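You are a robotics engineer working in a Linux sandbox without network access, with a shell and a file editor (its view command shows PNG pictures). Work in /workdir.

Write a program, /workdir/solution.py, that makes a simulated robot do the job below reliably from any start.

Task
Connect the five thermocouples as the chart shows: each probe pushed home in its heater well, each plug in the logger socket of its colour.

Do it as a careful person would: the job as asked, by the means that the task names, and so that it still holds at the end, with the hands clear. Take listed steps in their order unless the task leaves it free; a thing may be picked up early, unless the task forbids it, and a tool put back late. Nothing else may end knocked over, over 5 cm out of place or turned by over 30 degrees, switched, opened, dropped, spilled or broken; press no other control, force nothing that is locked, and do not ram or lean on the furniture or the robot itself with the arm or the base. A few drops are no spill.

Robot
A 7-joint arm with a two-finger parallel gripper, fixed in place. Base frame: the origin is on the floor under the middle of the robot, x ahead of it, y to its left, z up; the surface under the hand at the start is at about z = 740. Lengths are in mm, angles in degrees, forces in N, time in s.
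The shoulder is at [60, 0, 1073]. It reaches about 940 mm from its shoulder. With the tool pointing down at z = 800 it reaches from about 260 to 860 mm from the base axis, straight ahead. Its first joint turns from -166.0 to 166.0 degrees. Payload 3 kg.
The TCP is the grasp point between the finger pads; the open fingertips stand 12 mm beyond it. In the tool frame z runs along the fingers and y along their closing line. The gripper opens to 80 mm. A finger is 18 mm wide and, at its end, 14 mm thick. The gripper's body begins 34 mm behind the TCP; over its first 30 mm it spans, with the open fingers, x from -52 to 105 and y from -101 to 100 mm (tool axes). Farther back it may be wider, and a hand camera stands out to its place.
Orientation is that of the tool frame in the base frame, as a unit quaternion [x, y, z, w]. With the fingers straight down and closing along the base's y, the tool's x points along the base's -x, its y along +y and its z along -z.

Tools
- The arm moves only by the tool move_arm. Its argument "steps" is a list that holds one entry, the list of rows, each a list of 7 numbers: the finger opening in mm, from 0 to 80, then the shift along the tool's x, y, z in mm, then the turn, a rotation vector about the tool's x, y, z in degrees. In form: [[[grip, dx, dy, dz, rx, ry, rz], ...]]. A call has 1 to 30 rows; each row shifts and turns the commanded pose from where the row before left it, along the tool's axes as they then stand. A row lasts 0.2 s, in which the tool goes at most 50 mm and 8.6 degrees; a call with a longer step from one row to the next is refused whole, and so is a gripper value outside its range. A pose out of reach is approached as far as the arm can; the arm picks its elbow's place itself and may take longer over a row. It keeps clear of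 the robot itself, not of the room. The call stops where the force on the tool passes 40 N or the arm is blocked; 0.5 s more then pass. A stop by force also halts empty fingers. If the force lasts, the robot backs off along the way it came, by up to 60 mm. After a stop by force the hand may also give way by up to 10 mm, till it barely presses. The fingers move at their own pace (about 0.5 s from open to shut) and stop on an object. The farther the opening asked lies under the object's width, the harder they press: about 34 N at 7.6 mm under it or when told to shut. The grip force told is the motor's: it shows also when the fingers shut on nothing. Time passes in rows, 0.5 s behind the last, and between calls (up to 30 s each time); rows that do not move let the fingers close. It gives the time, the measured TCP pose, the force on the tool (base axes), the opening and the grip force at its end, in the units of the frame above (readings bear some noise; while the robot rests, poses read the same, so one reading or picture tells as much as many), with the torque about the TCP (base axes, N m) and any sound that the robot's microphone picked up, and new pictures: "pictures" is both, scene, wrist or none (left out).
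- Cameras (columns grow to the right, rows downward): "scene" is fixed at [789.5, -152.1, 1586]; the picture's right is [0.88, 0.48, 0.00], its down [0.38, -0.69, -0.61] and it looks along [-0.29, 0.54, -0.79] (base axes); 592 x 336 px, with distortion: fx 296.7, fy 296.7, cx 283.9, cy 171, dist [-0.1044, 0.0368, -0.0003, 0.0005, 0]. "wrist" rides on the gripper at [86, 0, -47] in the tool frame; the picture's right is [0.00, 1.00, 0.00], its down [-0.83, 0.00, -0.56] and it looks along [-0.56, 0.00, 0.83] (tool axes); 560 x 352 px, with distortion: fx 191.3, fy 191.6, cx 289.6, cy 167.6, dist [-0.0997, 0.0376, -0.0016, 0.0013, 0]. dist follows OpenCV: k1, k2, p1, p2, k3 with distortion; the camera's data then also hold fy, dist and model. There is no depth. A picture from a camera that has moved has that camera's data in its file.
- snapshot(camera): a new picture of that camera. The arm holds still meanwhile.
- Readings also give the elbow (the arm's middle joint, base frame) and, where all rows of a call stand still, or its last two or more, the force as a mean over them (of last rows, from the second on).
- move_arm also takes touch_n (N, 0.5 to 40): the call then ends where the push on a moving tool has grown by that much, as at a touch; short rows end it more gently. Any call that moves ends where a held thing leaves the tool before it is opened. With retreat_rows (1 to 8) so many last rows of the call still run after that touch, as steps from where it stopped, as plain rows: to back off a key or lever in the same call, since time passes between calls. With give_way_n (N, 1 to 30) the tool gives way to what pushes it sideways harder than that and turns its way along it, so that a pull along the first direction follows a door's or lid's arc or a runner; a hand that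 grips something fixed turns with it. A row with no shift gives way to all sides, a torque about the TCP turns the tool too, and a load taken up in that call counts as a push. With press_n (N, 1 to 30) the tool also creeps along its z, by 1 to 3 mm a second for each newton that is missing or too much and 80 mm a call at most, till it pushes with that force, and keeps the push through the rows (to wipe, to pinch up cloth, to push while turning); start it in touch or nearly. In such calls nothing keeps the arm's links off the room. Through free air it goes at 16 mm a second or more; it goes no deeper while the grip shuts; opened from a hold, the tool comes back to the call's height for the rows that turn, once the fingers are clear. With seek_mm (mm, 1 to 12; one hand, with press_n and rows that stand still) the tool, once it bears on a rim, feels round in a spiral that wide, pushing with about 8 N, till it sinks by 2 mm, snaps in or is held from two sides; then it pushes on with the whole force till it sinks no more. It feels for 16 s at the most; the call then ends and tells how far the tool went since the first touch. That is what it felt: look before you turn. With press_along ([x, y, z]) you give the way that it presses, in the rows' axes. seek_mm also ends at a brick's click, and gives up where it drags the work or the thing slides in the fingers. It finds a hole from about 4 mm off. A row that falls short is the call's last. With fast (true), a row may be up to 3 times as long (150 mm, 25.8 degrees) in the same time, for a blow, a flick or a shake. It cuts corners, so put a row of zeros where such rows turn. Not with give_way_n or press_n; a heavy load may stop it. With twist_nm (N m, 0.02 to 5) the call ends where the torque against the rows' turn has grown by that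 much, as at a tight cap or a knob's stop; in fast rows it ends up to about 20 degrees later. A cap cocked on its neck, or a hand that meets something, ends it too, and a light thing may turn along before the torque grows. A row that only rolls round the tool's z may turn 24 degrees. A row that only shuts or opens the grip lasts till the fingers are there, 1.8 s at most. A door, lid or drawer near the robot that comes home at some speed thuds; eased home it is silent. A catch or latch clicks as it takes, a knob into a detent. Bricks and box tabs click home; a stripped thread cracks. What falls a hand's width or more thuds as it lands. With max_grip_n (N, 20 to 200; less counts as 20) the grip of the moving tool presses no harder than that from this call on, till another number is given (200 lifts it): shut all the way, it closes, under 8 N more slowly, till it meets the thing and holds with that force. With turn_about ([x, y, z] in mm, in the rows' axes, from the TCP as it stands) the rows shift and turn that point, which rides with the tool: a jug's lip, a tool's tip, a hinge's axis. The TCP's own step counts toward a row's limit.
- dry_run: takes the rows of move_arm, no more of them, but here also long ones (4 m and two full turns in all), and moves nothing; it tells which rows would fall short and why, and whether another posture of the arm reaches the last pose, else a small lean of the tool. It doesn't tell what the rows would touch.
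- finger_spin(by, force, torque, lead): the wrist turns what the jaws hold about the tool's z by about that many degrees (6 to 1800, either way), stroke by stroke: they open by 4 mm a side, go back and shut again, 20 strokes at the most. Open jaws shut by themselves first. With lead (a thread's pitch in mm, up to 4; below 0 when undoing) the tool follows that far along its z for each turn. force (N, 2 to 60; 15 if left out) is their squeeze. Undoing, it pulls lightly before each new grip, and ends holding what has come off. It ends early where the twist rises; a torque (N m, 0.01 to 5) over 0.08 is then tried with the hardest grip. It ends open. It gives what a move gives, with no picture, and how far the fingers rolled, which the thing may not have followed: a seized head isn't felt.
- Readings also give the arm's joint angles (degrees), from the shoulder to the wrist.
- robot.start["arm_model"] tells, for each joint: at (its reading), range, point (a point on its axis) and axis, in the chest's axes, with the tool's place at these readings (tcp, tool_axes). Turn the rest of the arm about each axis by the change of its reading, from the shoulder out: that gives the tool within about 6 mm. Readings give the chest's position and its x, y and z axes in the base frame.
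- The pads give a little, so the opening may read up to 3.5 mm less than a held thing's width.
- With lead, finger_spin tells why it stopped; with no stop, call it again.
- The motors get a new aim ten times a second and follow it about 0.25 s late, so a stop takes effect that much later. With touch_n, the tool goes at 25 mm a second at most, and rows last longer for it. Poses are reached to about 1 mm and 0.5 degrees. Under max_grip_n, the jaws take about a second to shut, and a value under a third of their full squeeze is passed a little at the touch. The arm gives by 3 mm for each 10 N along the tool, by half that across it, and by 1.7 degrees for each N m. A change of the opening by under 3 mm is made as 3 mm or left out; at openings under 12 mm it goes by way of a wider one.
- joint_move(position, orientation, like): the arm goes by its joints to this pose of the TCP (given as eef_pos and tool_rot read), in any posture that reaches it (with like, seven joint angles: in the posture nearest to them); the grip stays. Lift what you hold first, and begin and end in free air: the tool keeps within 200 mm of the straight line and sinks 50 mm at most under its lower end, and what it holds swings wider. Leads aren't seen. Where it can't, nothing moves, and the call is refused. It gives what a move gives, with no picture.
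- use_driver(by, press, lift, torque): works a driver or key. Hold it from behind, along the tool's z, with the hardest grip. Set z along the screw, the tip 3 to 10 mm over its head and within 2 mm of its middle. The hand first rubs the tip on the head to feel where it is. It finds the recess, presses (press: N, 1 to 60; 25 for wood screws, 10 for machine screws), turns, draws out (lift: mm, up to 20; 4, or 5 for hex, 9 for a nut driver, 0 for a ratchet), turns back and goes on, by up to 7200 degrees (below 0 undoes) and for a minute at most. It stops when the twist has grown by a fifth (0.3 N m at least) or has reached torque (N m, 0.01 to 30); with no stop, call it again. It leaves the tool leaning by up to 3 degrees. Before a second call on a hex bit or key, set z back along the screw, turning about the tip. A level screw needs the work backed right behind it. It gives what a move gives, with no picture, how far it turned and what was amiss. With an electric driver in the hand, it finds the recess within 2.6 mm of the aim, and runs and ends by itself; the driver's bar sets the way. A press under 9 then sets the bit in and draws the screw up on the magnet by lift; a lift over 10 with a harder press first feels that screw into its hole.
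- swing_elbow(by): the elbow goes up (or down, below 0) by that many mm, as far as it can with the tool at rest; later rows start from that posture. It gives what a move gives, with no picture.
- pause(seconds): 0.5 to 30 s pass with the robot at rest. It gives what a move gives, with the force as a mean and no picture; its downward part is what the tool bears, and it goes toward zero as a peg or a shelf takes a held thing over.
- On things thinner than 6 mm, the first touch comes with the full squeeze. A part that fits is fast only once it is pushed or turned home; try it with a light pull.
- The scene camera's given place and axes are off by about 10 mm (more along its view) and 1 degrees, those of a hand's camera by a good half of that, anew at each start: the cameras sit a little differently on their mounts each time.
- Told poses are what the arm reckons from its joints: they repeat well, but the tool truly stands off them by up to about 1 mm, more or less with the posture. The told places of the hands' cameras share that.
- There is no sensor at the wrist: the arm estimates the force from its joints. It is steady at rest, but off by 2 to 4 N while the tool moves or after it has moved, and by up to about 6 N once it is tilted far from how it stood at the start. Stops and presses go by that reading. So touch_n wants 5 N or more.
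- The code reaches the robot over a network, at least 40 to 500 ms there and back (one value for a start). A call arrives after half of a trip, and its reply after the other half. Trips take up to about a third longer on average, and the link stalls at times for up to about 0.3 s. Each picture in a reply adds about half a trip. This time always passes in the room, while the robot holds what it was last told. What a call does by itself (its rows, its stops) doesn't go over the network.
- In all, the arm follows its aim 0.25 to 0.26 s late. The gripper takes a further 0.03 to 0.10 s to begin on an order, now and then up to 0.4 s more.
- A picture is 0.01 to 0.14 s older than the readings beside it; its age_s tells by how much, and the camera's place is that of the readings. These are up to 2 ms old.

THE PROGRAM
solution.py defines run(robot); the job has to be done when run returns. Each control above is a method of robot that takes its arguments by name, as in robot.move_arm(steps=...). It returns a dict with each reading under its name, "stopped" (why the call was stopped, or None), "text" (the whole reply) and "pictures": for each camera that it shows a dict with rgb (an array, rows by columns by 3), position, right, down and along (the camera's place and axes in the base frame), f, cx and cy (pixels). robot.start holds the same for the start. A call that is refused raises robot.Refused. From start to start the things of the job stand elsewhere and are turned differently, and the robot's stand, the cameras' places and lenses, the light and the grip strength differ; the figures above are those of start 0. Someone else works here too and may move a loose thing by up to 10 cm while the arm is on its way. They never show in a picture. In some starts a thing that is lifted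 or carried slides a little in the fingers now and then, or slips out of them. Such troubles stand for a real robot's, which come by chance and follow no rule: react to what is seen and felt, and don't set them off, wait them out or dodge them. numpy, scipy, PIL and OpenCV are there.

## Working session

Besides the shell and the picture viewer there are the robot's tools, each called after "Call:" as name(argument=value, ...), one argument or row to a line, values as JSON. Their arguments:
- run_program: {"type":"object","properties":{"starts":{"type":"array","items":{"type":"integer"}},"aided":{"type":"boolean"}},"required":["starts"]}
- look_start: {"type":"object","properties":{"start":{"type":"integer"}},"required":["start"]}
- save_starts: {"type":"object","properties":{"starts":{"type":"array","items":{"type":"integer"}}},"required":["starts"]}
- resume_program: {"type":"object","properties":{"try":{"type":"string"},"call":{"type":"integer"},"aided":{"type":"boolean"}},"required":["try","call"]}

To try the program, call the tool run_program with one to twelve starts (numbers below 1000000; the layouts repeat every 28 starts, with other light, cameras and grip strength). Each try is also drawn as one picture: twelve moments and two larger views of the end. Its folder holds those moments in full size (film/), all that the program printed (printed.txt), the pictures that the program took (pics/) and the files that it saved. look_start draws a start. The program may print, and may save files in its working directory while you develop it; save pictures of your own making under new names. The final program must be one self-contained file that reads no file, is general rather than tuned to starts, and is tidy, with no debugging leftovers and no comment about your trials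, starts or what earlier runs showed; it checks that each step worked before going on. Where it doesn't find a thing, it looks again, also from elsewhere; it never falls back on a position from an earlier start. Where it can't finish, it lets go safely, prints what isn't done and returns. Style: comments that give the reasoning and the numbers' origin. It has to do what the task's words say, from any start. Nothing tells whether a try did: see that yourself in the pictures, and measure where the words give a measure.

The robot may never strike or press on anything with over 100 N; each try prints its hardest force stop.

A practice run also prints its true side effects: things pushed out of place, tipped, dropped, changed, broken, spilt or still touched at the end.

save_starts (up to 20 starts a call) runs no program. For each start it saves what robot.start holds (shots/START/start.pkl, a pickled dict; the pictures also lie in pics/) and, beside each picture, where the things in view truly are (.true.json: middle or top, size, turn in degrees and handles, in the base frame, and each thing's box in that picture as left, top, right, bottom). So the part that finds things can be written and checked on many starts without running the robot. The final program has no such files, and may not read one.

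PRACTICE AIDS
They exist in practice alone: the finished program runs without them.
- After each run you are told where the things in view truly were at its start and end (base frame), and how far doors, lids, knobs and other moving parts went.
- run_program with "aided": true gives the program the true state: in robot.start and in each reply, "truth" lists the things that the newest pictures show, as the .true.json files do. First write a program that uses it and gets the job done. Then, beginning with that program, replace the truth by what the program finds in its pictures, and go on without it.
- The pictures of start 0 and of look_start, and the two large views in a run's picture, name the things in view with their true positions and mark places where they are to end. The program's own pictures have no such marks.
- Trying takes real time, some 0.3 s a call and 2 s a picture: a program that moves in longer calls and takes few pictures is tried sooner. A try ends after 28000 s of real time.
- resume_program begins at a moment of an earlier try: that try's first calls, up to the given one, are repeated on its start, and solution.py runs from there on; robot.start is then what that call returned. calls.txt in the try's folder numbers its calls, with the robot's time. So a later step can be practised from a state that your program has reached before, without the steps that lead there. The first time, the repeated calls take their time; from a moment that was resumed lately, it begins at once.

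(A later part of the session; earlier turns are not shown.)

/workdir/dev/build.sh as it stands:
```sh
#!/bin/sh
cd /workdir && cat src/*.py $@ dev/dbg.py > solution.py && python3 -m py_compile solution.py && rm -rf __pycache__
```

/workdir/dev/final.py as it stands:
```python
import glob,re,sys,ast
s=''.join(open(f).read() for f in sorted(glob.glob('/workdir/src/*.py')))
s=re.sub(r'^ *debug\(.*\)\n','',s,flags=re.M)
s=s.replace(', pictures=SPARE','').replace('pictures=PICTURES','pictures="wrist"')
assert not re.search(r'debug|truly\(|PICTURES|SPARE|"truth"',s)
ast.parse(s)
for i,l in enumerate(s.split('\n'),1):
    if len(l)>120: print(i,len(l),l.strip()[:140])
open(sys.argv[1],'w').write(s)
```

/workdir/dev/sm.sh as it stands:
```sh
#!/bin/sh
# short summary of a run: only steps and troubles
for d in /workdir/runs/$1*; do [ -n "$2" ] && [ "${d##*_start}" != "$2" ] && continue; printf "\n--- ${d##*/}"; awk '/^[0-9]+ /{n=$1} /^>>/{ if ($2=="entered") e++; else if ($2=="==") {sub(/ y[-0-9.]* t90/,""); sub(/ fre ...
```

Call:
resume_program(
  try="034_start108",
  call=375,
  aided=true,
)

```text
start 108: the program ran to its end; ended at 1204 s after 50 calls; force stops 0; side effects: none; picture: runs/035_start108/film.png
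truly, at the start (base frame, mm): yellow thermocouple lead middle [654.0, 222.0, 742.0]; thermocouple plug middle [743.0, 325.0, 746.0], turned -50.0 degrees; thermocouple probe middle [775.0, 294.0, 747.0], turned -50.0 degrees; black thermocouple lead middle [172.0, 408.0, 742.0]; thermocouple plug middle [269.0, 504.0, 746.0], turned -36.0 degrees; thermocouple probe middle [236.0, 534.0, 747.0], turned -36.0 degrees; blue thermocouple lead middle [129.0, 580.0, 742.0]; thermocouple plug middle [197.0, 699.0, 746.0], turned -20.0 degrees; thermocouple probe middle [157.0, 719.0, 747.0], turned -20.0 degrees; purple thermocouple lead middle [466.0, 96.0, 742.0]; thermocouple plug middle [509.0, 225.0, 746.0], turned -27.0 degrees; thermocouple probe middle [550.0, 210.0, 747.0], turned -27.0 degrees; orange thermocouple lead middle [245.0, 556.0, 742.0]; thermocouple plug middle [321.0, 669.0, 746.0], turned -25.0 degrees; thermocouple probe middle [284.0, 692.0, 747.0], turned -25.0 degrees
truly, at the end (base frame, mm): yellow thermocouple lead middle [434.0, 402.0, 822.0]; thermocouple plug middle [325.0, 430.0, 776.0], turned -45.0 degrees; thermocouple probe middle [527.0, 439.0, 837.0], turned 162.0 degrees; black thermocouple lead middle [399.0, 415.0, 827.0]; thermocouple plug middle [359.0, 397.0, 776.0], turned -45.0 degrees; thermocouple probe middle [437.0, 528.0, 837.0], turned -43.0 degrees; blue thermocouple lead middle [439.0, 379.0, 823.0]; thermocouple plug middle [392.0, 364.0, 776.0], turned -45.0 degrees; thermocouple probe middle [556.0, 410.0, 837.0], turned 138.0 degrees; purple thermocouple lead middle [418.0, 392.0, 834.0]; thermocouple plug middle [425.0, 331.0, 776.0], turned -45.0 degrees; thermocouple probe middle [467.0, 499.0, 837.0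], turned 118.0 degrees; orange thermocouple lead middle [423.0, 392.0, 823.0]; thermocouple plug middle [458.0, 298.0, 776.0], turned -45.0 degrees; thermocouple probe middle [497.0, 469.0, 837.0], turned -126.0 degrees; wiring chart middle [713.0, 656.0, 873.0], turned -36.0 degrees
>> out -0.8 T[ 0 -1  0] y-43.0 t0 real 327
```

Call:
resume_program(
  try="034_start114",
  call=250,
  aided=true,
)

```text
start 114: the program ran to its end; ended at 778 s after 39 calls; force stops 0; side effects: none; picture: runs/036_start114/film.png
truly, at the start (base frame, mm): yellow thermocouple lead middle [776.0, 121.0, 742.0]; thermocouple plug middle [821.0, 250.0, 746.0], turned -29.0 degrees; thermocouple probe middle [862.0, 233.0, 747.0], turned -29.0 degrees; black thermocouple lead middle [350.0, 470.0, 742.0]; thermocouple plug middle [462.0, 549.0, 746.0], turned -46.0 degrees; thermocouple probe middle [434.0, 584.0, 747.0], turned -46.0 degrees; blue thermocouple lead middle [139.0, 640.0, 742.0]; thermocouple plug middle [271.0, 675.0, 746.0], turned -66.0 degrees; thermocouple probe middle [258.0, 717.0, 747.0], turned -66.0 degrees; purple thermocouple lead middle [681.0, 254.0, 742.0]; thermocouple plug middle [782.0, 345.0, 746.0], turned -57.0 degrees; thermocouple probe middle [810.0, 311.0, 747.0], turned -57.0 degrees; orange thermocouple lead middle [286.0, 629.0, 742.0]; thermocouple plug middle [420.0, 649.0, 746.0], turned -75.0 degrees; thermocouple probe middle [414.0, 693.0, 747.0], turned -75.0 degrees
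truly, at the end (base frame, mm): yellow thermocouple lead middle [536.0, 276.0, 754.0]; thermocouple plug middle [467.0, 431.0, 776.0], turned -45.0 degrees; thermocouple probe middle [755.0, 215.0, 747.0], turned -102.0 degrees; black thermocouple lead middle [339.0, 336.0, 741.0]; thermocouple plug middle [500.0, 397.0, 776.0], turned -45.0 degrees; thermocouple probe middle [323.0, 448.0, 747.0], turned -78.0 degrees; blue thermocouple lead middle [370.0, 430.0, 755.0]; thermocouple plug middle [533.0, 364.0, 776.0], turned -45.0 degrees; thermocouple probe middle [287.0, 644.0, 747.0], turned 18.0 degrees; purple thermocouple lead middle [489.0, 185.0, 741.0]; thermocouple plug middle [567.0, 331.0, 776.0], turned -45.0 degrees; thermocouple probe middle [620.0, 166.0, 747.0], turned -39.0 degrees; orange thermocouple lead middle [455.0, 378.0, 754.0]; thermocouple plug middle [600.0, 297.0, 776.0], turned -45.0 degrees; thermocouple probe middle [417.0, 601.0, 747.0], turned 5.0 degrees; wiring chart middle [810.0, 681.0, 873.0], turned -46.0 degrees
>> out -0.5 T[1 0 0] y-45.0 t90 real 251
```

```bash
cd /workdir/dev && ./sm.sh 035 | cut -c1-250; ./sm.sh 036 | cut -c1-250; ./build.sh; cp -r ../src src_r036; grep -h "force on the tool passed\|force .* 4[0-9]" ../runs/033_start12/trace.txt | cut -c1-250 | head; grep -n "passed\|over 40" ../runs/033_start12/trace.txt | cut -c1-250
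```

```text
--- 035_start108
6 black probe [-14 128 7] 40 0.63 | 7 nudge [52 154 18] [-87 23 0]
16 black probe [-58 150 4] 76 0.86 T[-1 0 3] | 21 shift [-100 240 7] 15 w 14.0
36 black probe [-96 237 7] 101 0.85 | e1 snap out -0.8

--- 036_start114
6 yellow plug [112 -275 7] -35 0.8 y-80 t89 | 11 shift [60 -300 7] 0 w 14.0
24 yellow plug [111 -269 7] -25 0.9 | e1 snap | e0 snap out -0.5
213 move_arm n=15 {'touch_n': 33.0} t=577.9 real=1245 p=[464.1, 428.2, 782.9] F=[-1.7, -4.3, 1.6] w=24.1 q=[42, 34, 3, 116, -4, 30, 4]  stopped in row 9: the force on the tool passed its limit at 41 N (the 
276:213 move_arm n=15 {'touch_n': 33.0} t=577.9 real=1245 p=[464.1, 428.2, 782.9] F=[-1.7, -4.3, 1.6] w=24.1 q=[42, 34, 3, 116, -4, 30, 4]  stopped in row 9: the force on the tool passed its limit at 41 N (the 
```

```bash
cd /workdir/dev && python3 final.py /workdir/solution.py && python3 -m py_compile /workdir/solution.py && rm -rf /workdir/__pycache__ && cp /workdir/solution.py final_b.py && grep -c "debug\|_Rec" /workdir/solution.py; wc -l /workdir/solution.py
```

```text
0
2064 /workdir/solution.py
```

Call:
run_program(
  starts=[118,119,120,122,125,127,128,129,130,131,136,142],
  aided=false,
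)

```text
start 118: the program ran to its end; ended at 1195 s after 365 calls; force stops 0; side effects: none; picture: runs/037_start118/film.png
truly, at the start (base frame, mm): yellow thermocouple lead middle [710.0, 232.0, 742.0]; thermocouple plug middle [806.0, 332.0, 746.0], turned -58.0 degrees; thermocouple probe middle [834.0, 297.0, 747.0], turned -58.0 degrees; black thermocouple lead middle [256.0, 401.0, 742.0]; thermocouple plug middle [340.0, 509.0, 746.0], turned -29.0 degrees; thermocouple probe middle [304.0, 535.0, 747.0], turned -29.0 degrees; blue thermocouple lead middle [215.0, 701.0, 742.0]; thermocouple plug middle [335.0, 765.0, 746.0], turned -53.0 degrees; thermocouple probe middle [313.0, 804.0, 747.0], turned -53.0 degrees; purple thermocouple lead middle [581.0, 162.0, 742.0]; thermocouple plug middle [638.0, 286.0, 746.0], turned -34.0 degrees; thermocouple probe middle [677.0, 266.0, 747.0], turned -34.0 degrees; orange thermocouple lead middle [307.0, 593.0, 742.0]; thermocouple plug middle [436.0, 638.0, 746.0], turned -62.0 degrees; thermocouple probe middle [419.0, 679.0, 747.0], turned -62.0 degrees
truly, at the end (base frame, mm): yellow thermocouple lead middle [515.0, 375.0, 813.0]; thermocouple plug middle [396.0, 430.0, 776.0], turned -45.0 degrees; thermocouple probe middle [598.0, 439.0, 837.0], turned 103.0 degrees; black thermocouple lead middle [496.0, 412.0, 841.0]; thermocouple plug middle [430.0, 397.0, 776.0], turned -45.0 degrees; thermocouple probe middle [509.0, 528.0, 837.0], turned 137.0 degrees; blue thermocouple lead middle [534.0, 362.0, 823.0]; thermocouple plug middle [463.0, 364.0, 776.0], turned -45.0 degrees; thermocouple probe middle [627.0, 409.0, 837.0], turned 139.0 degrees; purple thermocouple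 lead middle [473.0, 426.0, 823.0]; thermocouple plug middle [496.0, 330.0, 776.0], turned -45.0 degrees; thermocouple probe middle [538.0, 499.0, 837.0], turned 132.0 degrees; orange thermocouple lead middle [492.0, 405.0, 822.0]; thermocouple plug middle [529.0, 297.0, 776.0], turned -45.0 degrees; thermocouple probe middle [568.0, 469.0, 837.0], turned 141.0 degrees
All five thermocouples are connected.

start 119: the program ran to its end; ended at 1697 s after 515 calls; force stops 0; side effects: none; picture: runs/037_start119/film.png
truly, at the start (base frame, mm): yellow thermocouple lead middle [627.0, 31.0, 744.0]; thermocouple plug middle [731.0, 118.0, 746.0], turned -58.0 degrees; thermocouple probe middle [760.0, 84.0, 747.0], turned -60.0 degrees; black thermocouple lead middle [280.0, 425.0, 743.0]; thermocouple plug middle [399.0, 490.0, 746.0], turned -53.0 degrees; thermocouple probe middle [377.0, 528.0, 747.0], turned -50.0 degrees; blue thermocouple lead middle [301.0, 619.0, 742.0]; thermocouple plug middle [428.0, 674.0, 746.0], turned -43.0 degrees; thermocouple probe middle [399.0, 708.0, 747.0], turned -43.0 degrees; purple thermocouple lead middle [594.0, 27.0, 744.0]; thermocouple plug middle [604.0, 161.0, 746.0], turned -17.0 degrees; thermocouple probe middle [649.0, 159.0, 747.0], turned -15.0 degrees; orange thermocouple lead middle [234.0, 447.0, 743.0]; thermocouple plug middle [319.0, 554.0, 746.0], turned -33.0 degrees; thermocouple probe middle [283.0, 578.0, 747.0], turned -26.0 degrees
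truly, at the end (base frame, mm): yellow thermocouple lead middle [502.0, 314.0, 815.0]; thermocouple plug middle [396.0, 360.0, 776.0], turned -45.0 degrees; thermocouple probe middle [597.0, 369.0, 837.0], turned 132.0 degrees; black thermocouple lead middle [491.0, 273.0, 808.0]; thermocouple plug middle [430.0, 326.0, 776.0], turned -45.0 degrees; thermocouple probe middle [409.0, 287.0, 748.0], turned -139.0 degrees; blue thermocouple lead middle [522.0, 337.0, 828.0]; thermocouple plug middle [463.0, 293.0, 776.0], turned -45.0 degrees; thermocouple probe middle [627.0, 339.0, 837.0], turned 145.0 degrees; purple thermocouple lead middle [554.0, 293.0, 842.0]; thermocouple plug middle [496.0, 260.0, 776.0], turned -45.0 degrees; thermocouple probe middle [538.0, 428.0, 837.0], turned 136.0 degrees; orange thermocouple lead middle [544.0, 297.0, 836.0]; thermocouple plug middle [529.0, 227.0, 776.0], turned -45.0 degrees; thermocouple probe middle [568.0, 398.0, 837.0], turned 165.0 degrees
black probe: it is nowhere to be seen
black probe: it is nowhere to be seen
black probe: it is nowhere to be seen
black probe: it is nowhere to be seen
black probe: it is nowhere to be seen
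black probe: it is nowhere to be seen
black probe: it is nowhere to be seen
black probe: it is nowhere to be seen
black probe: it is nowhere to be seen
black probe: it is nowhere to be seen
black probe: it is nowhere to be seen
black probe: it is nowhere to be seen
Not home: black probe

start 120: the program ran to its end; ended at 940 s after 337 calls; force stops 0; side effects: none; picture: runs/037_start120/film.png
truly, at the start (base frame, mm): yellow thermocouple lead middle [579.0, 107.0, 742.0]; thermocouple plug middle [600.0, 242.0, 746.0], turned -18.0 degrees; thermocouple probe middle [643.0, 233.0, 747.0], turned -18.0 degrees; black thermocouple lead middle [152.0, 487.0, 742.0]; thermocouple plug middle [262.0, 573.0, 746.0], turned -56.0 degrees; thermocouple probe middle [228.0, 599.0, 747.0], turned -44.0 degrees; blue thermocouple lead middle [283.0, 725.0, 747.0]; thermocouple plug middle [391.0, 787.0, 746.0], turned -10.0 degrees; thermocouple probe middle [349.0, 799.0, 747.0], turned -10.0 degrees; purple thermocouple lead middle [586.0, 294.0, 742.0]; thermocouple plug middle [662.0, 405.0, 746.0], turned -39.0 degrees; thermocouple probe middle [699.0, 381.0, 747.0], turned -39.0 degrees; orange thermocouple lead middle [149.0, 608.0, 742.0]; thermocouple plug middle [246.0, 703.0, 746.0], turned -38.0 degrees; thermocouple probe middle [214.0, 734.0, 747.0], turned -36.0 degrees
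truly, at the end (base frame, mm): yellow thermocouple lead middle [429.0, 458.0, 816.0]; thermocouple plug middle [325.0, 501.0, 776.0], turned -45.0 degrees; thermocouple probe middle [527.0, 510.0, 837.0], turned 133.0 degrees; black thermocouple lead middle [353.0, 562.0, 804.0]; thermocouple plug middle [358.0, 468.0, 776.0], turned -45.0 degrees; thermocouple probe middle [437.0, 599.0, 837.0], turned 137.0 degrees; blue thermocouple lead middle [454.0, 484.0, 832.0]; thermocouple plug middle [392.0, 435.0, 776.0], turned -45.0 degrees; thermocouple probe middle [556.0, 480.0, 837.0], turned 134.0 degrees; purple thermocouple lead middle [405.0, 497.0, 822.0]; thermocouple plug middle [425.0, 402.0, 776.0], turned -45.0 degrees; thermocouple probe middle [467.0, 569.0, 837.0], turned 136.0 degrees; orange thermocouple lead middle [427.0, 463.0, 821.0]; thermocouple plug middle [458.0, 368.0, 776.0], turned -45.0 degrees; thermocouple probe middle [497.0, 540.0, 837.0], turned 139.0 degrees
All five thermocouples are connected.

start 122: the program ran to its end; ended at 780 s after 261 calls; force stops 0; side effects: none; picture: runs/037_start122/film.png
truly, at the start (base frame, mm): yellow thermocouple lead middle [822.0, 17.0, 742.0]; thermocouple plug middle [833.0, 153.0, 746.0], turned -14.0 degrees; thermocouple probe middle [877.0, 148.0, 747.0], turned -14.0 degrees; black thermocouple lead middle [413.0, 431.0, 742.0]; thermocouple plug middle [507.0, 531.0, 746.0], turned -34.0 degrees; thermocouple probe middle [473.0, 559.0, 747.0], turned -34.0 degrees; blue thermocouple lead middle [256.0, 581.0, 742.0]; thermocouple plug middle [343.0, 686.0, 746.0], turned -31.0 degrees; thermocouple probe middle [308.0, 712.0, 747.0], turned -31.0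 degrees; purple thermocouple lead middle [667.0, 172.0, 742.0]; thermocouple plug middle [777.0, 253.0, 746.0], turned -63.0 degrees; thermocouple probe middle [801.0, 216.0, 747.0], turned -63.0 degrees; orange thermocouple lead middle [301.0, 518.0, 742.0]; thermocouple plug middle [421.0, 583.0, 746.0], turned -53.0 degrees; thermocouple probe middle [398.0, 621.0, 747.0], turned -53.0 degrees
truly, at the end (base frame, mm): yellow thermocouple lead middle [642.0, 384.0, 817.0]; thermocouple plug middle [537.0, 431.0, 776.0], turned -45.0 degrees; thermocouple probe middle [739.0, 439.0, 837.0], turned 130.0 degrees; black thermocouple lead middle [566.0, 495.0, 803.0]; thermocouple plug middle [571.0, 397.0, 776.0], turned -45.0 degrees; thermocouple probe middle [650.0, 529.0, 837.0], turned 133.0 degrees; blue thermocouple lead middle [696.0, 344.0, 822.0]; thermocouple plug middle [604.0, 364.0, 776.0], turned -45.0 degrees; thermocouple probe middle [769.0, 410.0, 837.0], turned 135.0 degrees; purple thermocouple lead middle [693.0, 365.0, 837.0]; thermocouple plug middle [637.0, 331.0, 776.0], turned -45.0 degrees; thermocouple probe middle [679.0, 499.0, 837.0], turned 134.0 degrees; orange thermocouple lead middle [638.0, 385.0, 830.0]; thermocouple plug middle [670.0, 298.0, 776.0], turned -45.0 degrees; thermocouple probe middle [709.0, 469.0, 837.0], turned 140.0 degrees
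All five thermocouples are connected.

start 125: the program ran to its end; ended at 872 s after 302 calls; force stops 1, the hardest at 40 N; side effects: none; picture: runs/037_start125/film.png
truly, at the start (base frame, mm): yellow thermocouple lead middle [688.0, 206.0, 744.0]; thermocouple plug middle [801.0, 278.0, 746.0], turned -59.0 degrees; thermocouple probe middle [825.0, 243.0, 747.0], turned -69.0 degrees; black thermocouple lead middle [378.0, 603.0, 742.0]; thermocouple plug middle [501.0, 662.0, 746.0], turned -55.0 degrees; thermocouple probe middle [481.0, 701.0, 747.0], turned -55.0 degrees; blue thermocouple lead middle [133.0, 745.0, 742.0]; thermocouple plug middle [269.0, 741.0, 746.0], turned -82.0 degrees; thermocouple probe middle [268.0, 786.0, 747.0], turned -82.0 degrees; purple thermocouple lead middle [644.0, 226.0, 742.0]; thermocouple plug middle [716.0, 343.0, 746.0], turned -43.0 degrees; thermocouple probe middle [752.0, 317.0, 747.0], turned -45.0 degrees; orange thermocouple lead middle [279.0, 604.0, 742.0]; thermocouple plug middle [383.0, 692.0, 746.0], turned -41.0 degrees; thermocouple probe middle [353.0, 724.0, 747.0], turned -41.0 degrees
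truly, at the end (base frame, mm): yellow thermocouple lead middle [571.0, 454.0, 817.0]; thermocouple plug middle [467.0, 501.0, 776.0], turned -45.0 degrees; thermocouple probe middle [668.0, 510.0, 837.0], turned 131.0 degrees; black thermocouple lead middle [496.0, 563.0, 801.0]; thermocouple plug middle [500.0, 468.0, 776.0], turned -45.0 degrees; thermocouple probe middle [579.0, 599.0, 837.0], turned 135.0 degrees; blue thermocouple lead middle [627.0, 414.0, 822.0]; thermocouple plug middle [533.0, 435.0, 776.0], turned -45.0 degrees; thermocouple probe middle [698.0, 481.0, 837.0], turned 136.0 degrees; purple thermocouple lead middle [622.0, 435.0, 836.0]; thermocouple plug middle [566.0, 401.0, 776.0], turned -45.0 degrees; thermocouple probe middle [609.0, 570.0, 837.0], turned 135.0 degrees; orange thermocouple lead middle [567.0, 455.0, 830.0]; thermocouple plug middle [600.0, 368.0, 776.0], turned -45.0 degrees; thermocouple probe middle [638.0, 540.0, 837.0], turned 137.0 degrees
black plug: the fingers are 0.0 mm apart
purple plug: the fingers are 33.9 mm apart
All five thermocouples are connected.

start 127: the program ran to its end; ended at 1063 s after 340 calls; force stops 0; side effects: none; picture: runs/037_start127/film.png
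truly, at the start (base frame, mm): yellow thermocouple lead middle [617.0, 261.0, 742.0]; thermocouple plug middle [746.0, 306.0, 746.0], turned -80.0 degrees; thermocouple probe middle [759.0, 264.0, 747.0], turned -80.0 degrees; black thermocouple lead middle [294.0, 478.0, 742.0]; thermocouple plug middle [385.0, 580.0, 747.0], turned -33.0 degrees; thermocouple probe middle [351.0, 608.0, 747.0], turned -33.0 degrees; blue thermocouple lead middle [93.0, 758.0, 742.0]; thermocouple plug middle [228.0, 779.0, 746.0], turned -72.0 degrees; thermocouple probe middle [219.0, 822.0, 747.0], turned -72.0 degrees; purple thermocouple lead middle [723.0, 290.0, 747.0]; thermocouple plug middle [746.0, 423.0, 746.0], turned -20.0 degrees; thermocouple probe middle [789.0, 413.0, 747.0], turned -20.0 degrees; orange thermocouple lead middle [396.0, 616.0, 742.0]; thermocouple plug middle [468.0, 732.0, 746.0], turned -23.0 degrees; thermocouple probe middle [429.0, 754.0, 747.0], turned -23.0 degrees
truly, at the end (base frame, mm): yellow thermocouple lead middle [528.0, 487.0, 817.0]; thermocouple plug middle [431.0, 537.0, 776.0], turned -45.0 degrees; thermocouple probe middle [633.0, 546.0, 837.0], turned 136.0 degrees; black thermocouple lead middle [459.0, 594.0, 803.0]; thermocouple plug middle [465.0, 503.0, 776.0], turned -45.0 degrees; thermocouple probe middle [543.0, 634.0, 837.0], turned 141.0 degrees; blue thermocouple lead middle [555.0, 515.0, 827.0]; thermocouple plug middle [498.0, 470.0, 776.0], turned -45.0 degrees; thermocouple probe middle [662.0, 516.0, 837.0], turned 137.0 degrees; purple thermocouple lead middle [495.0, 442.0, 755.0]; thermocouple plug middle [617.0, 373.0, 746.0], turned -121.0 degrees; thermocouple probe middle [591.0, 357.0,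 747.0], turned -128.0 degrees; orange thermocouple lead middle [531.0, 493.0, 820.0]; thermocouple plug middle [564.0, 404.0, 776.0], turned -45.0 degrees; thermocouple probe middle [603.0, 575.0, 837.0], turned 133.0 degrees
purple plug: there is no way to take it
purple plug: there is no way to take it
purple plug: there is no way to take it
purple plug: there is no way to take it
purple plug: there is no way to take it
purple plug: there is no way to take it
Not home: purple plug, purple probe

start 128: the program ran to its end; ended at 1484 s after 539 calls; force stops 0; side effects: none; picture: runs/037_start128/film.png
truly, at the start (base frame, mm): yellow thermocouple lead middle [777.0, 242.0, 742.0]; thermocouple plug middle [853.0, 356.0, 746.0], turned -48.0 degrees; thermocouple probe middle [887.0, 327.0, 747.0], turned -48.0 degrees; black thermocouple lead middle [281.0, 442.0, 742.0]; thermocouple plug middle [399.0, 511.0, 746.0], turned -51.0 degrees; thermocouple probe middle [375.0, 548.0, 747.0], turned -51.0 degrees; blue thermocouple lead middle [160.0, 605.0, 742.0]; thermocouple plug middle [275.0, 678.0, 746.0], turned -49.0 degrees; thermocouple probe middle [250.0, 715.0, 747.0], turned -49.0 degrees; purple thermocouple lead middle [602.0, 189.0, 742.0]; thermocouple plug middle [706.0, 278.0, 746.0], turned -59.0 degrees; thermocouple probe middle [733.0, 243.0, 747.0], turned -59.0 degrees; orange thermocouple lead middle [387.0, 650.0, 742.0]; thermocouple plug middle [504.0, 720.0, 746.0], turned -50.0 degrees; thermocouple probe middle [480.0, 757.0, 747.0], turned -50.0 degrees
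truly, at the end (base frame, mm): yellow thermocouple lead middle [571.0, 406.0, 824.0]; thermocouple plug middle [467.0, 430.0, 776.0], turned -44.0 degrees; thermocouple probe middle [668.0, 439.0, 837.0], turned 170.0 degrees; black thermocouple lead middle [562.0, 424.0, 827.0]; thermocouple plug middle [500.0, 397.0, 776.0], turned -45.0 degrees; thermocouple probe middle [579.0, 528.0, 837.0], turned 160.0 degrees; blue thermocouple lead middle [601.0, 368.0, 822.0]; thermocouple plug middle [533.0, 364.0, 776.0], turned -45.0 degrees; thermocouple probe middle [698.0, 410.0, 837.0], turned 135.0 degrees; purple thermocouple lead middle [541.0, 426.0, 824.0]; thermocouple plug middle [567.0, 330.0, 776.0], turned -45.0 degrees; thermocouple probe middle [609.0, 499.0, 837.0], turned 136.0 degrees; orange thermocouple lead middle [587.0, 407.0, 825.0]; thermocouple plug middle [600.0, 297.0, 776.0], turned -45.0 degrees; thermocouple probe middle [638.0, 469.0, 837.0], turned 134.0 degrees
yellow probe: the hand was stopped in row 4: the held thing left the tool; the commanded pose is now the measured one
orange probe: it does not go in
All five thermocouples are connected.

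start 129: the program ran to its end; ended at 1052 s after 356 calls; force stops 0; side effects: none; picture: runs/037_start129/film.png
truly, at the start (base frame, mm): yellow thermocouple lead middle [634.0, 96.0, 742.0]; thermocouple plug middle [764.0, 138.0, 746.0], turned -81.0 degrees; thermocouple probe middle [776.0, 95.0, 747.0], turned -81.0 degrees; black thermocouple lead middle [380.0, 459.0, 742.0]; thermocouple plug middle [497.0, 528.0, 746.0], turned -50.0 degrees; thermocouple probe middle [473.0, 565.0, 747.0], turned -50.0 degrees; blue thermocouple lead middle [394.0, 633.0, 743.0]; thermocouple plug middle [516.0, 692.0, 746.0], turned -56.0 degrees; thermocouple probe middle [495.0, 731.0, 747.0], turned -56.0 degrees; purple thermocouple lead middle [686.0, 195.0, 742.0]; thermocouple plug middle [792.0, 281.0, 746.0], turned -60.0 degrees; thermocouple probe middle [818.0, 245.0, 747.0], turned -60.0 degrees; orange thermocouple lead middle [296.0, 562.0, 742.0]; thermocouple plug middle [429.0, 593.0, 746.0], turned -68.0 degrees; thermocouple probe middle [417.0, 636.0, 747.0], turned -67.0 degrees
truly, at the end (base frame, mm): yellow thermocouple lead middle [605.0, 348.0, 816.0]; thermocouple plug middle [502.0, 395.0, 776.0], turned -45.0 degrees; thermocouple probe middle [704.0, 404.0, 837.0], turned 134.0 degrees; black thermocouple lead middle [594.0, 376.0, 843.0]; thermocouple plug middle [535.0, 362.0, 776.0], turned -45.0 degrees; thermocouple probe middle [615.0, 493.0, 837.0], turned 138.0 degrees; blue thermocouple lead middle [629.0, 361.0, 832.0]; thermocouple plug middle [569.0, 328.0, 776.0], turned -45.0 degrees; thermocouple probe middle [733.0, 374.0, 837.0], turned 136.0 degrees; purple thermocouple lead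 middle [575.0, 387.0, 822.0]; thermocouple plug middle [602.0, 295.0, 776.0], turned -45.0 degrees; thermocouple probe middle [644.0, 463.0, 837.0], turned 136.0 degrees; orange thermocouple lead middle [604.0, 354.0, 823.0]; thermocouple plug middle [635.0, 262.0, 776.0], turned -45.0 degrees; thermocouple probe middle [674.0, 433.0, 837.0], turned 137.0 degrees
All five thermocouples are connected.

start 130: the program ran to its end; ended at 1032 s after 356 calls; force stops 2, the hardest at 44 N; side effects: none; picture: runs/037_start130/film.png
truly, at the start (base frame, mm): yellow thermocouple lead middle [689.0, 169.0, 744.0]; thermocouple plug middle [805.0, 241.0, 746.0], turned -67.0 degrees; thermocouple probe middle [827.0, 203.0, 747.0], turned -68.0 degrees; black thermocouple lead middle [272.0, 442.0, 742.0]; thermocouple plug middle [390.0, 511.0, 746.0], turned -50.0 degrees; thermocouple probe middle [365.0, 548.0, 747.0], turned -50.0 degrees; blue thermocouple lead middle [433.0, 616.0, 742.0]; thermocouple plug middle [533.0, 708.0, 746.0], turned -12.0 degrees; thermocouple probe middle [492.0, 722.0, 747.0], turned -12.0 degrees; purple thermocouple lead middle [666.0, 184.0, 744.0]; thermocouple plug middle [724.0, 309.0, 746.0], turned -33.0 degrees; thermocouple probe middle [763.0, 286.0, 747.0], turned -36.0 degrees; orange thermocouple lead middle [299.0, 590.0, 742.0]; thermocouple plug middle [405.0, 677.0, 746.0], turned -42.0 degrees; thermocouple probe middle [375.0, 710.0, 747.0], turned -42.0 degrees
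truly, at the end (base frame, mm): yellow thermocouple lead middle [567.0, 387.0, 817.0]; thermocouple plug middle [467.0, 430.0, 776.0], turned -45.0 degrees; thermocouple probe middle [668.0, 439.0, 837.0], turned 138.0 degrees; black thermocouple lead middle [559.0, 411.0, 843.0]; thermocouple plug middle [500.0, 397.0, 776.0], turned -45.0 degrees; thermocouple probe middle [579.0, 528.0, 837.0], turned 135.0 degrees; blue thermocouple lead middle [584.0, 401.0, 833.0]; thermocouple plug middle [534.0, 364.0, 776.0], turned -45.0 degrees; thermocouple probe middle [698.0, 410.0, 837.0], turned 135.0 degrees; purple thermocouple lead middle [554.0, 436.0, 829.0]; thermocouple plug middle [567.0, 330.0, 776.0], turned -45.0 degrees; thermocouple probe middle [609.0, 499.0, 837.0], turned 7.0 degrees; orange thermocouple lead middle [570.0, 394.0, 820.0]; thermocouple plug middle [600.0, 297.0, 776.0], turned -45.0 degrees; thermocouple probe middle [639.0, 469.0, 837.0], turned 134.0 degrees
All five thermocouples are connected.

start 131: the program ran to its end; ended at 882 s after 282 calls; force stops 0; side effects: none; picture: runs/037_start131/film.png
truly, at the start (base frame, mm): yellow thermocouple lead middle [765.0, 66.0, 742.0]; thermocouple plug middle [852.0, 171.0, 746.0], turned -48.0 degrees; thermocouple probe middle [885.0, 142.0, 747.0], turned -48.0 degrees; black thermocouple lead middle [357.0, 437.0, 742.0]; thermocouple plug middle [479.0, 499.0, 746.0], turned -54.0 degrees; thermocouple probe middle [457.0, 537.0, 747.0], turned -54.0 degrees; blue thermocouple lead middle [396.0, 588.0, 743.0]; thermocouple plug middle [434.0, 718.0, 747.0], turned -9.0 degrees; thermocouple probe middle [391.0, 730.0, 747.0], turned -16.0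 degrees; purple thermocouple lead middle [669.0, 156.0, 742.0]; thermocouple plug middle [766.0, 252.0, 746.0], turned -54.0 degrees; thermocouple probe middle [796.0, 220.0, 747.0], turned -54.0 degrees; orange thermocouple lead middle [407.0, 614.0, 745.0]; thermocouple plug middle [535.0, 661.0, 746.0], turned -60.0 degrees; thermocouple probe middle [518.0, 702.0, 747.0], turned -60.0 degrees
truly, at the end (base frame, mm): yellow thermocouple lead middle [643.0, 387.0, 815.0]; thermocouple plug middle [537.0, 431.0, 776.0], turned -45.0 degrees; thermocouple probe middle [739.0, 439.0, 837.0], turned 135.0 degrees; black thermocouple lead middle [547.0, 493.0, 816.0]; thermocouple plug middle [571.0, 397.0, 776.0], turned -45.0 degrees; thermocouple probe middle [650.0, 529.0, 837.0], turned 163.0 degrees; blue thermocouple lead middle [652.0, 418.0, 825.0]; thermocouple plug middle [604.0, 364.0, 776.0], turned -45.0 degrees; thermocouple probe middle [769.0, 410.0, 837.0], turned -47.0 degrees; purple thermocouple lead middle [702.0, 372.0, 844.0]; thermocouple plug middle [637.0, 331.0, 776.0], turned -45.0 degrees; thermocouple probe middle [679.0, 499.0, 837.0], turned 137.0 degrees; orange thermocouple lead middle [633.0, 410.0, 817.0]; thermocouple plug middle [671.0, 297.0, 776.0], turned -45.0 degrees; thermocouple probe middle [709.0, 469.0, 837.0], turned 165.0 degrees
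All five thermocouples are connected.

start 136: the program ran to its end; ended at 1046 s after 379 calls; force stops 1, the hardest at 40 N; side effects: none; picture: runs/037_start136/film.png
truly, at the start (base frame, mm): yellow thermocouple lead middle [654.0, 222.0, 742.0]; thermocouple plug middle [744.0, 325.0, 746.0], turned -50.0 degrees; thermocouple probe middle [776.0, 294.0, 747.0], turned -50.0 degrees; black thermocouple lead middle [172.0, 407.0, 742.0]; thermocouple plug middle [269.0, 504.0, 746.0], turned -36.0 degrees; thermocouple probe middle [236.0, 534.0, 747.0], turned -36.0 degrees; blue thermocouple lead middle [130.0, 580.0, 742.0]; thermocouple plug middle [197.0, 698.0, 746.0], turned -20.0 degrees; thermocouple probe middle [157.0, 718.0, 747.0], turned -20.0 degrees; purple thermocouple lead middle [467.0, 95.0, 742.0]; thermocouple plug middle [509.0, 225.0, 746.0], turned -27.0 degrees; thermocouple probe middle [550.0, 209.0, 747.0], turned -27.0 degrees; orange thermocouple lead middle [245.0, 556.0, 742.0]; thermocouple plug middle [321.0, 668.0, 746.0], turned -25.0 degrees; thermocouple probe middle [284.0, 692.0, 747.0], turned -25.0 degrees
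truly, at the end (base frame, mm): yellow thermocouple lead middle [431.0, 385.0, 817.0]; thermocouple plug middle [325.0, 430.0, 776.0], turned -45.0 degrees; thermocouple probe middle [527.0, 439.0, 837.0], turned 106.0 degrees; black thermocouple lead middle [406.0, 412.0, 827.0]; thermocouple plug middle [359.0, 397.0, 776.0], turned -45.0 degrees; thermocouple probe middle [438.0, 528.0, 837.0], turned -46.0 degrees; blue thermocouple lead middle [466.0, 363.0, 824.0]; thermocouple plug middle [392.0, 364.0, 776.0], turned -45.0 degrees; thermocouple probe middle [556.0, 409.0, 837.0], turned -124.0 degrees; purple thermocouple lead middle [414.0, 392.0, 830.0]; thermocouple plug middle [425.0, 330.0, 776.0], turned -45.0 degrees; thermocouple probe middle [467.0, 499.0, 837.0], turned 118.0 degrees; orange thermocouple lead middle [423.0, 383.0, 825.0]; thermocouple plug middle [459.0, 297.0, 776.0], turned -45.0 degrees; thermocouple probe middle [497.0, 469.0, 837.0], turned 134.0 degrees
black plug: the fingers did not get all the way down
All five thermocouples are connected.

start 142: the program ran to its end; ended at 1059 s after 351 calls; force stops 0; side effects: none; picture: runs/037_start142/film.png
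truly, at the start (base frame, mm): yellow thermocouple lead middle [776.0, 121.0, 742.0]; thermocouple plug middle [821.0, 249.0, 746.0], turned -29.0 degrees; thermocouple probe middle [862.0, 233.0, 747.0], turned -29.0 degrees; black thermocouple lead middle [350.0, 469.0, 742.0]; thermocouple plug middle [462.0, 549.0, 746.0], turned -46.0 degrees; thermocouple probe middle [435.0, 583.0, 747.0], turned -46.0 degrees; blue thermocouple lead middle [140.0, 640.0, 742.0]; thermocouple plug middle [272.0, 675.0, 746.0], turned -66.0 degrees; thermocouple probe middle [259.0, 717.0, 747.0], turned -66.0 degrees; purple thermocouple lead middle [681.0, 253.0, 742.0]; thermocouple plug middle [782.0, 345.0, 746.0], turned -57.0 degrees; thermocouple probe middle [810.0, 310.0, 747.0], turned -57.0 degrees; orange thermocouple lead middle [286.0, 629.0, 742.0]; thermocouple plug middle [420.0, 649.0, 746.0], turned -75.0 degrees; thermocouple probe middle [414.0, 693.0, 747.0], turned -75.0 degrees
truly, at the end (base frame, mm): yellow thermocouple lead middle [572.0, 382.0, 817.0]; thermocouple plug middle [467.0, 430.0, 776.0], turned -45.0 degrees; thermocouple probe middle [668.0, 439.0, 837.0], turned 136.0 degrees; black thermocouple lead middle [478.0, 493.0, 814.0]; thermocouple plug middle [500.0, 397.0, 776.0], turned -45.0 degrees; thermocouple probe middle [579.0, 528.0, 837.0], turned 164.0 degrees; blue thermocouple lead middle [627.0, 343.0, 822.0]; thermocouple plug middle [533.0, 364.0, 776.0], turned -45.0 degrees; thermocouple probe middle [698.0, 409.0, 837.0], turned 127.0 degrees; purple thermocouple lead middle [629.0, 370.0, 847.0]; thermocouple plug middle [567.0, 330.0, 776.0], turned -45.0 degrees; thermocouple probe middle [609.0, 499.0,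 837.0], turned 134.0 degrees; orange thermocouple lead middle [560.0, 402.0, 820.0]; thermocouple plug middle [600.0, 297.0, 776.0], turned -45.0 degrees; thermocouple probe middle [638.0, 469.0, 837.0], turned 157.0 degrees
All five thermocouples are connected.
```

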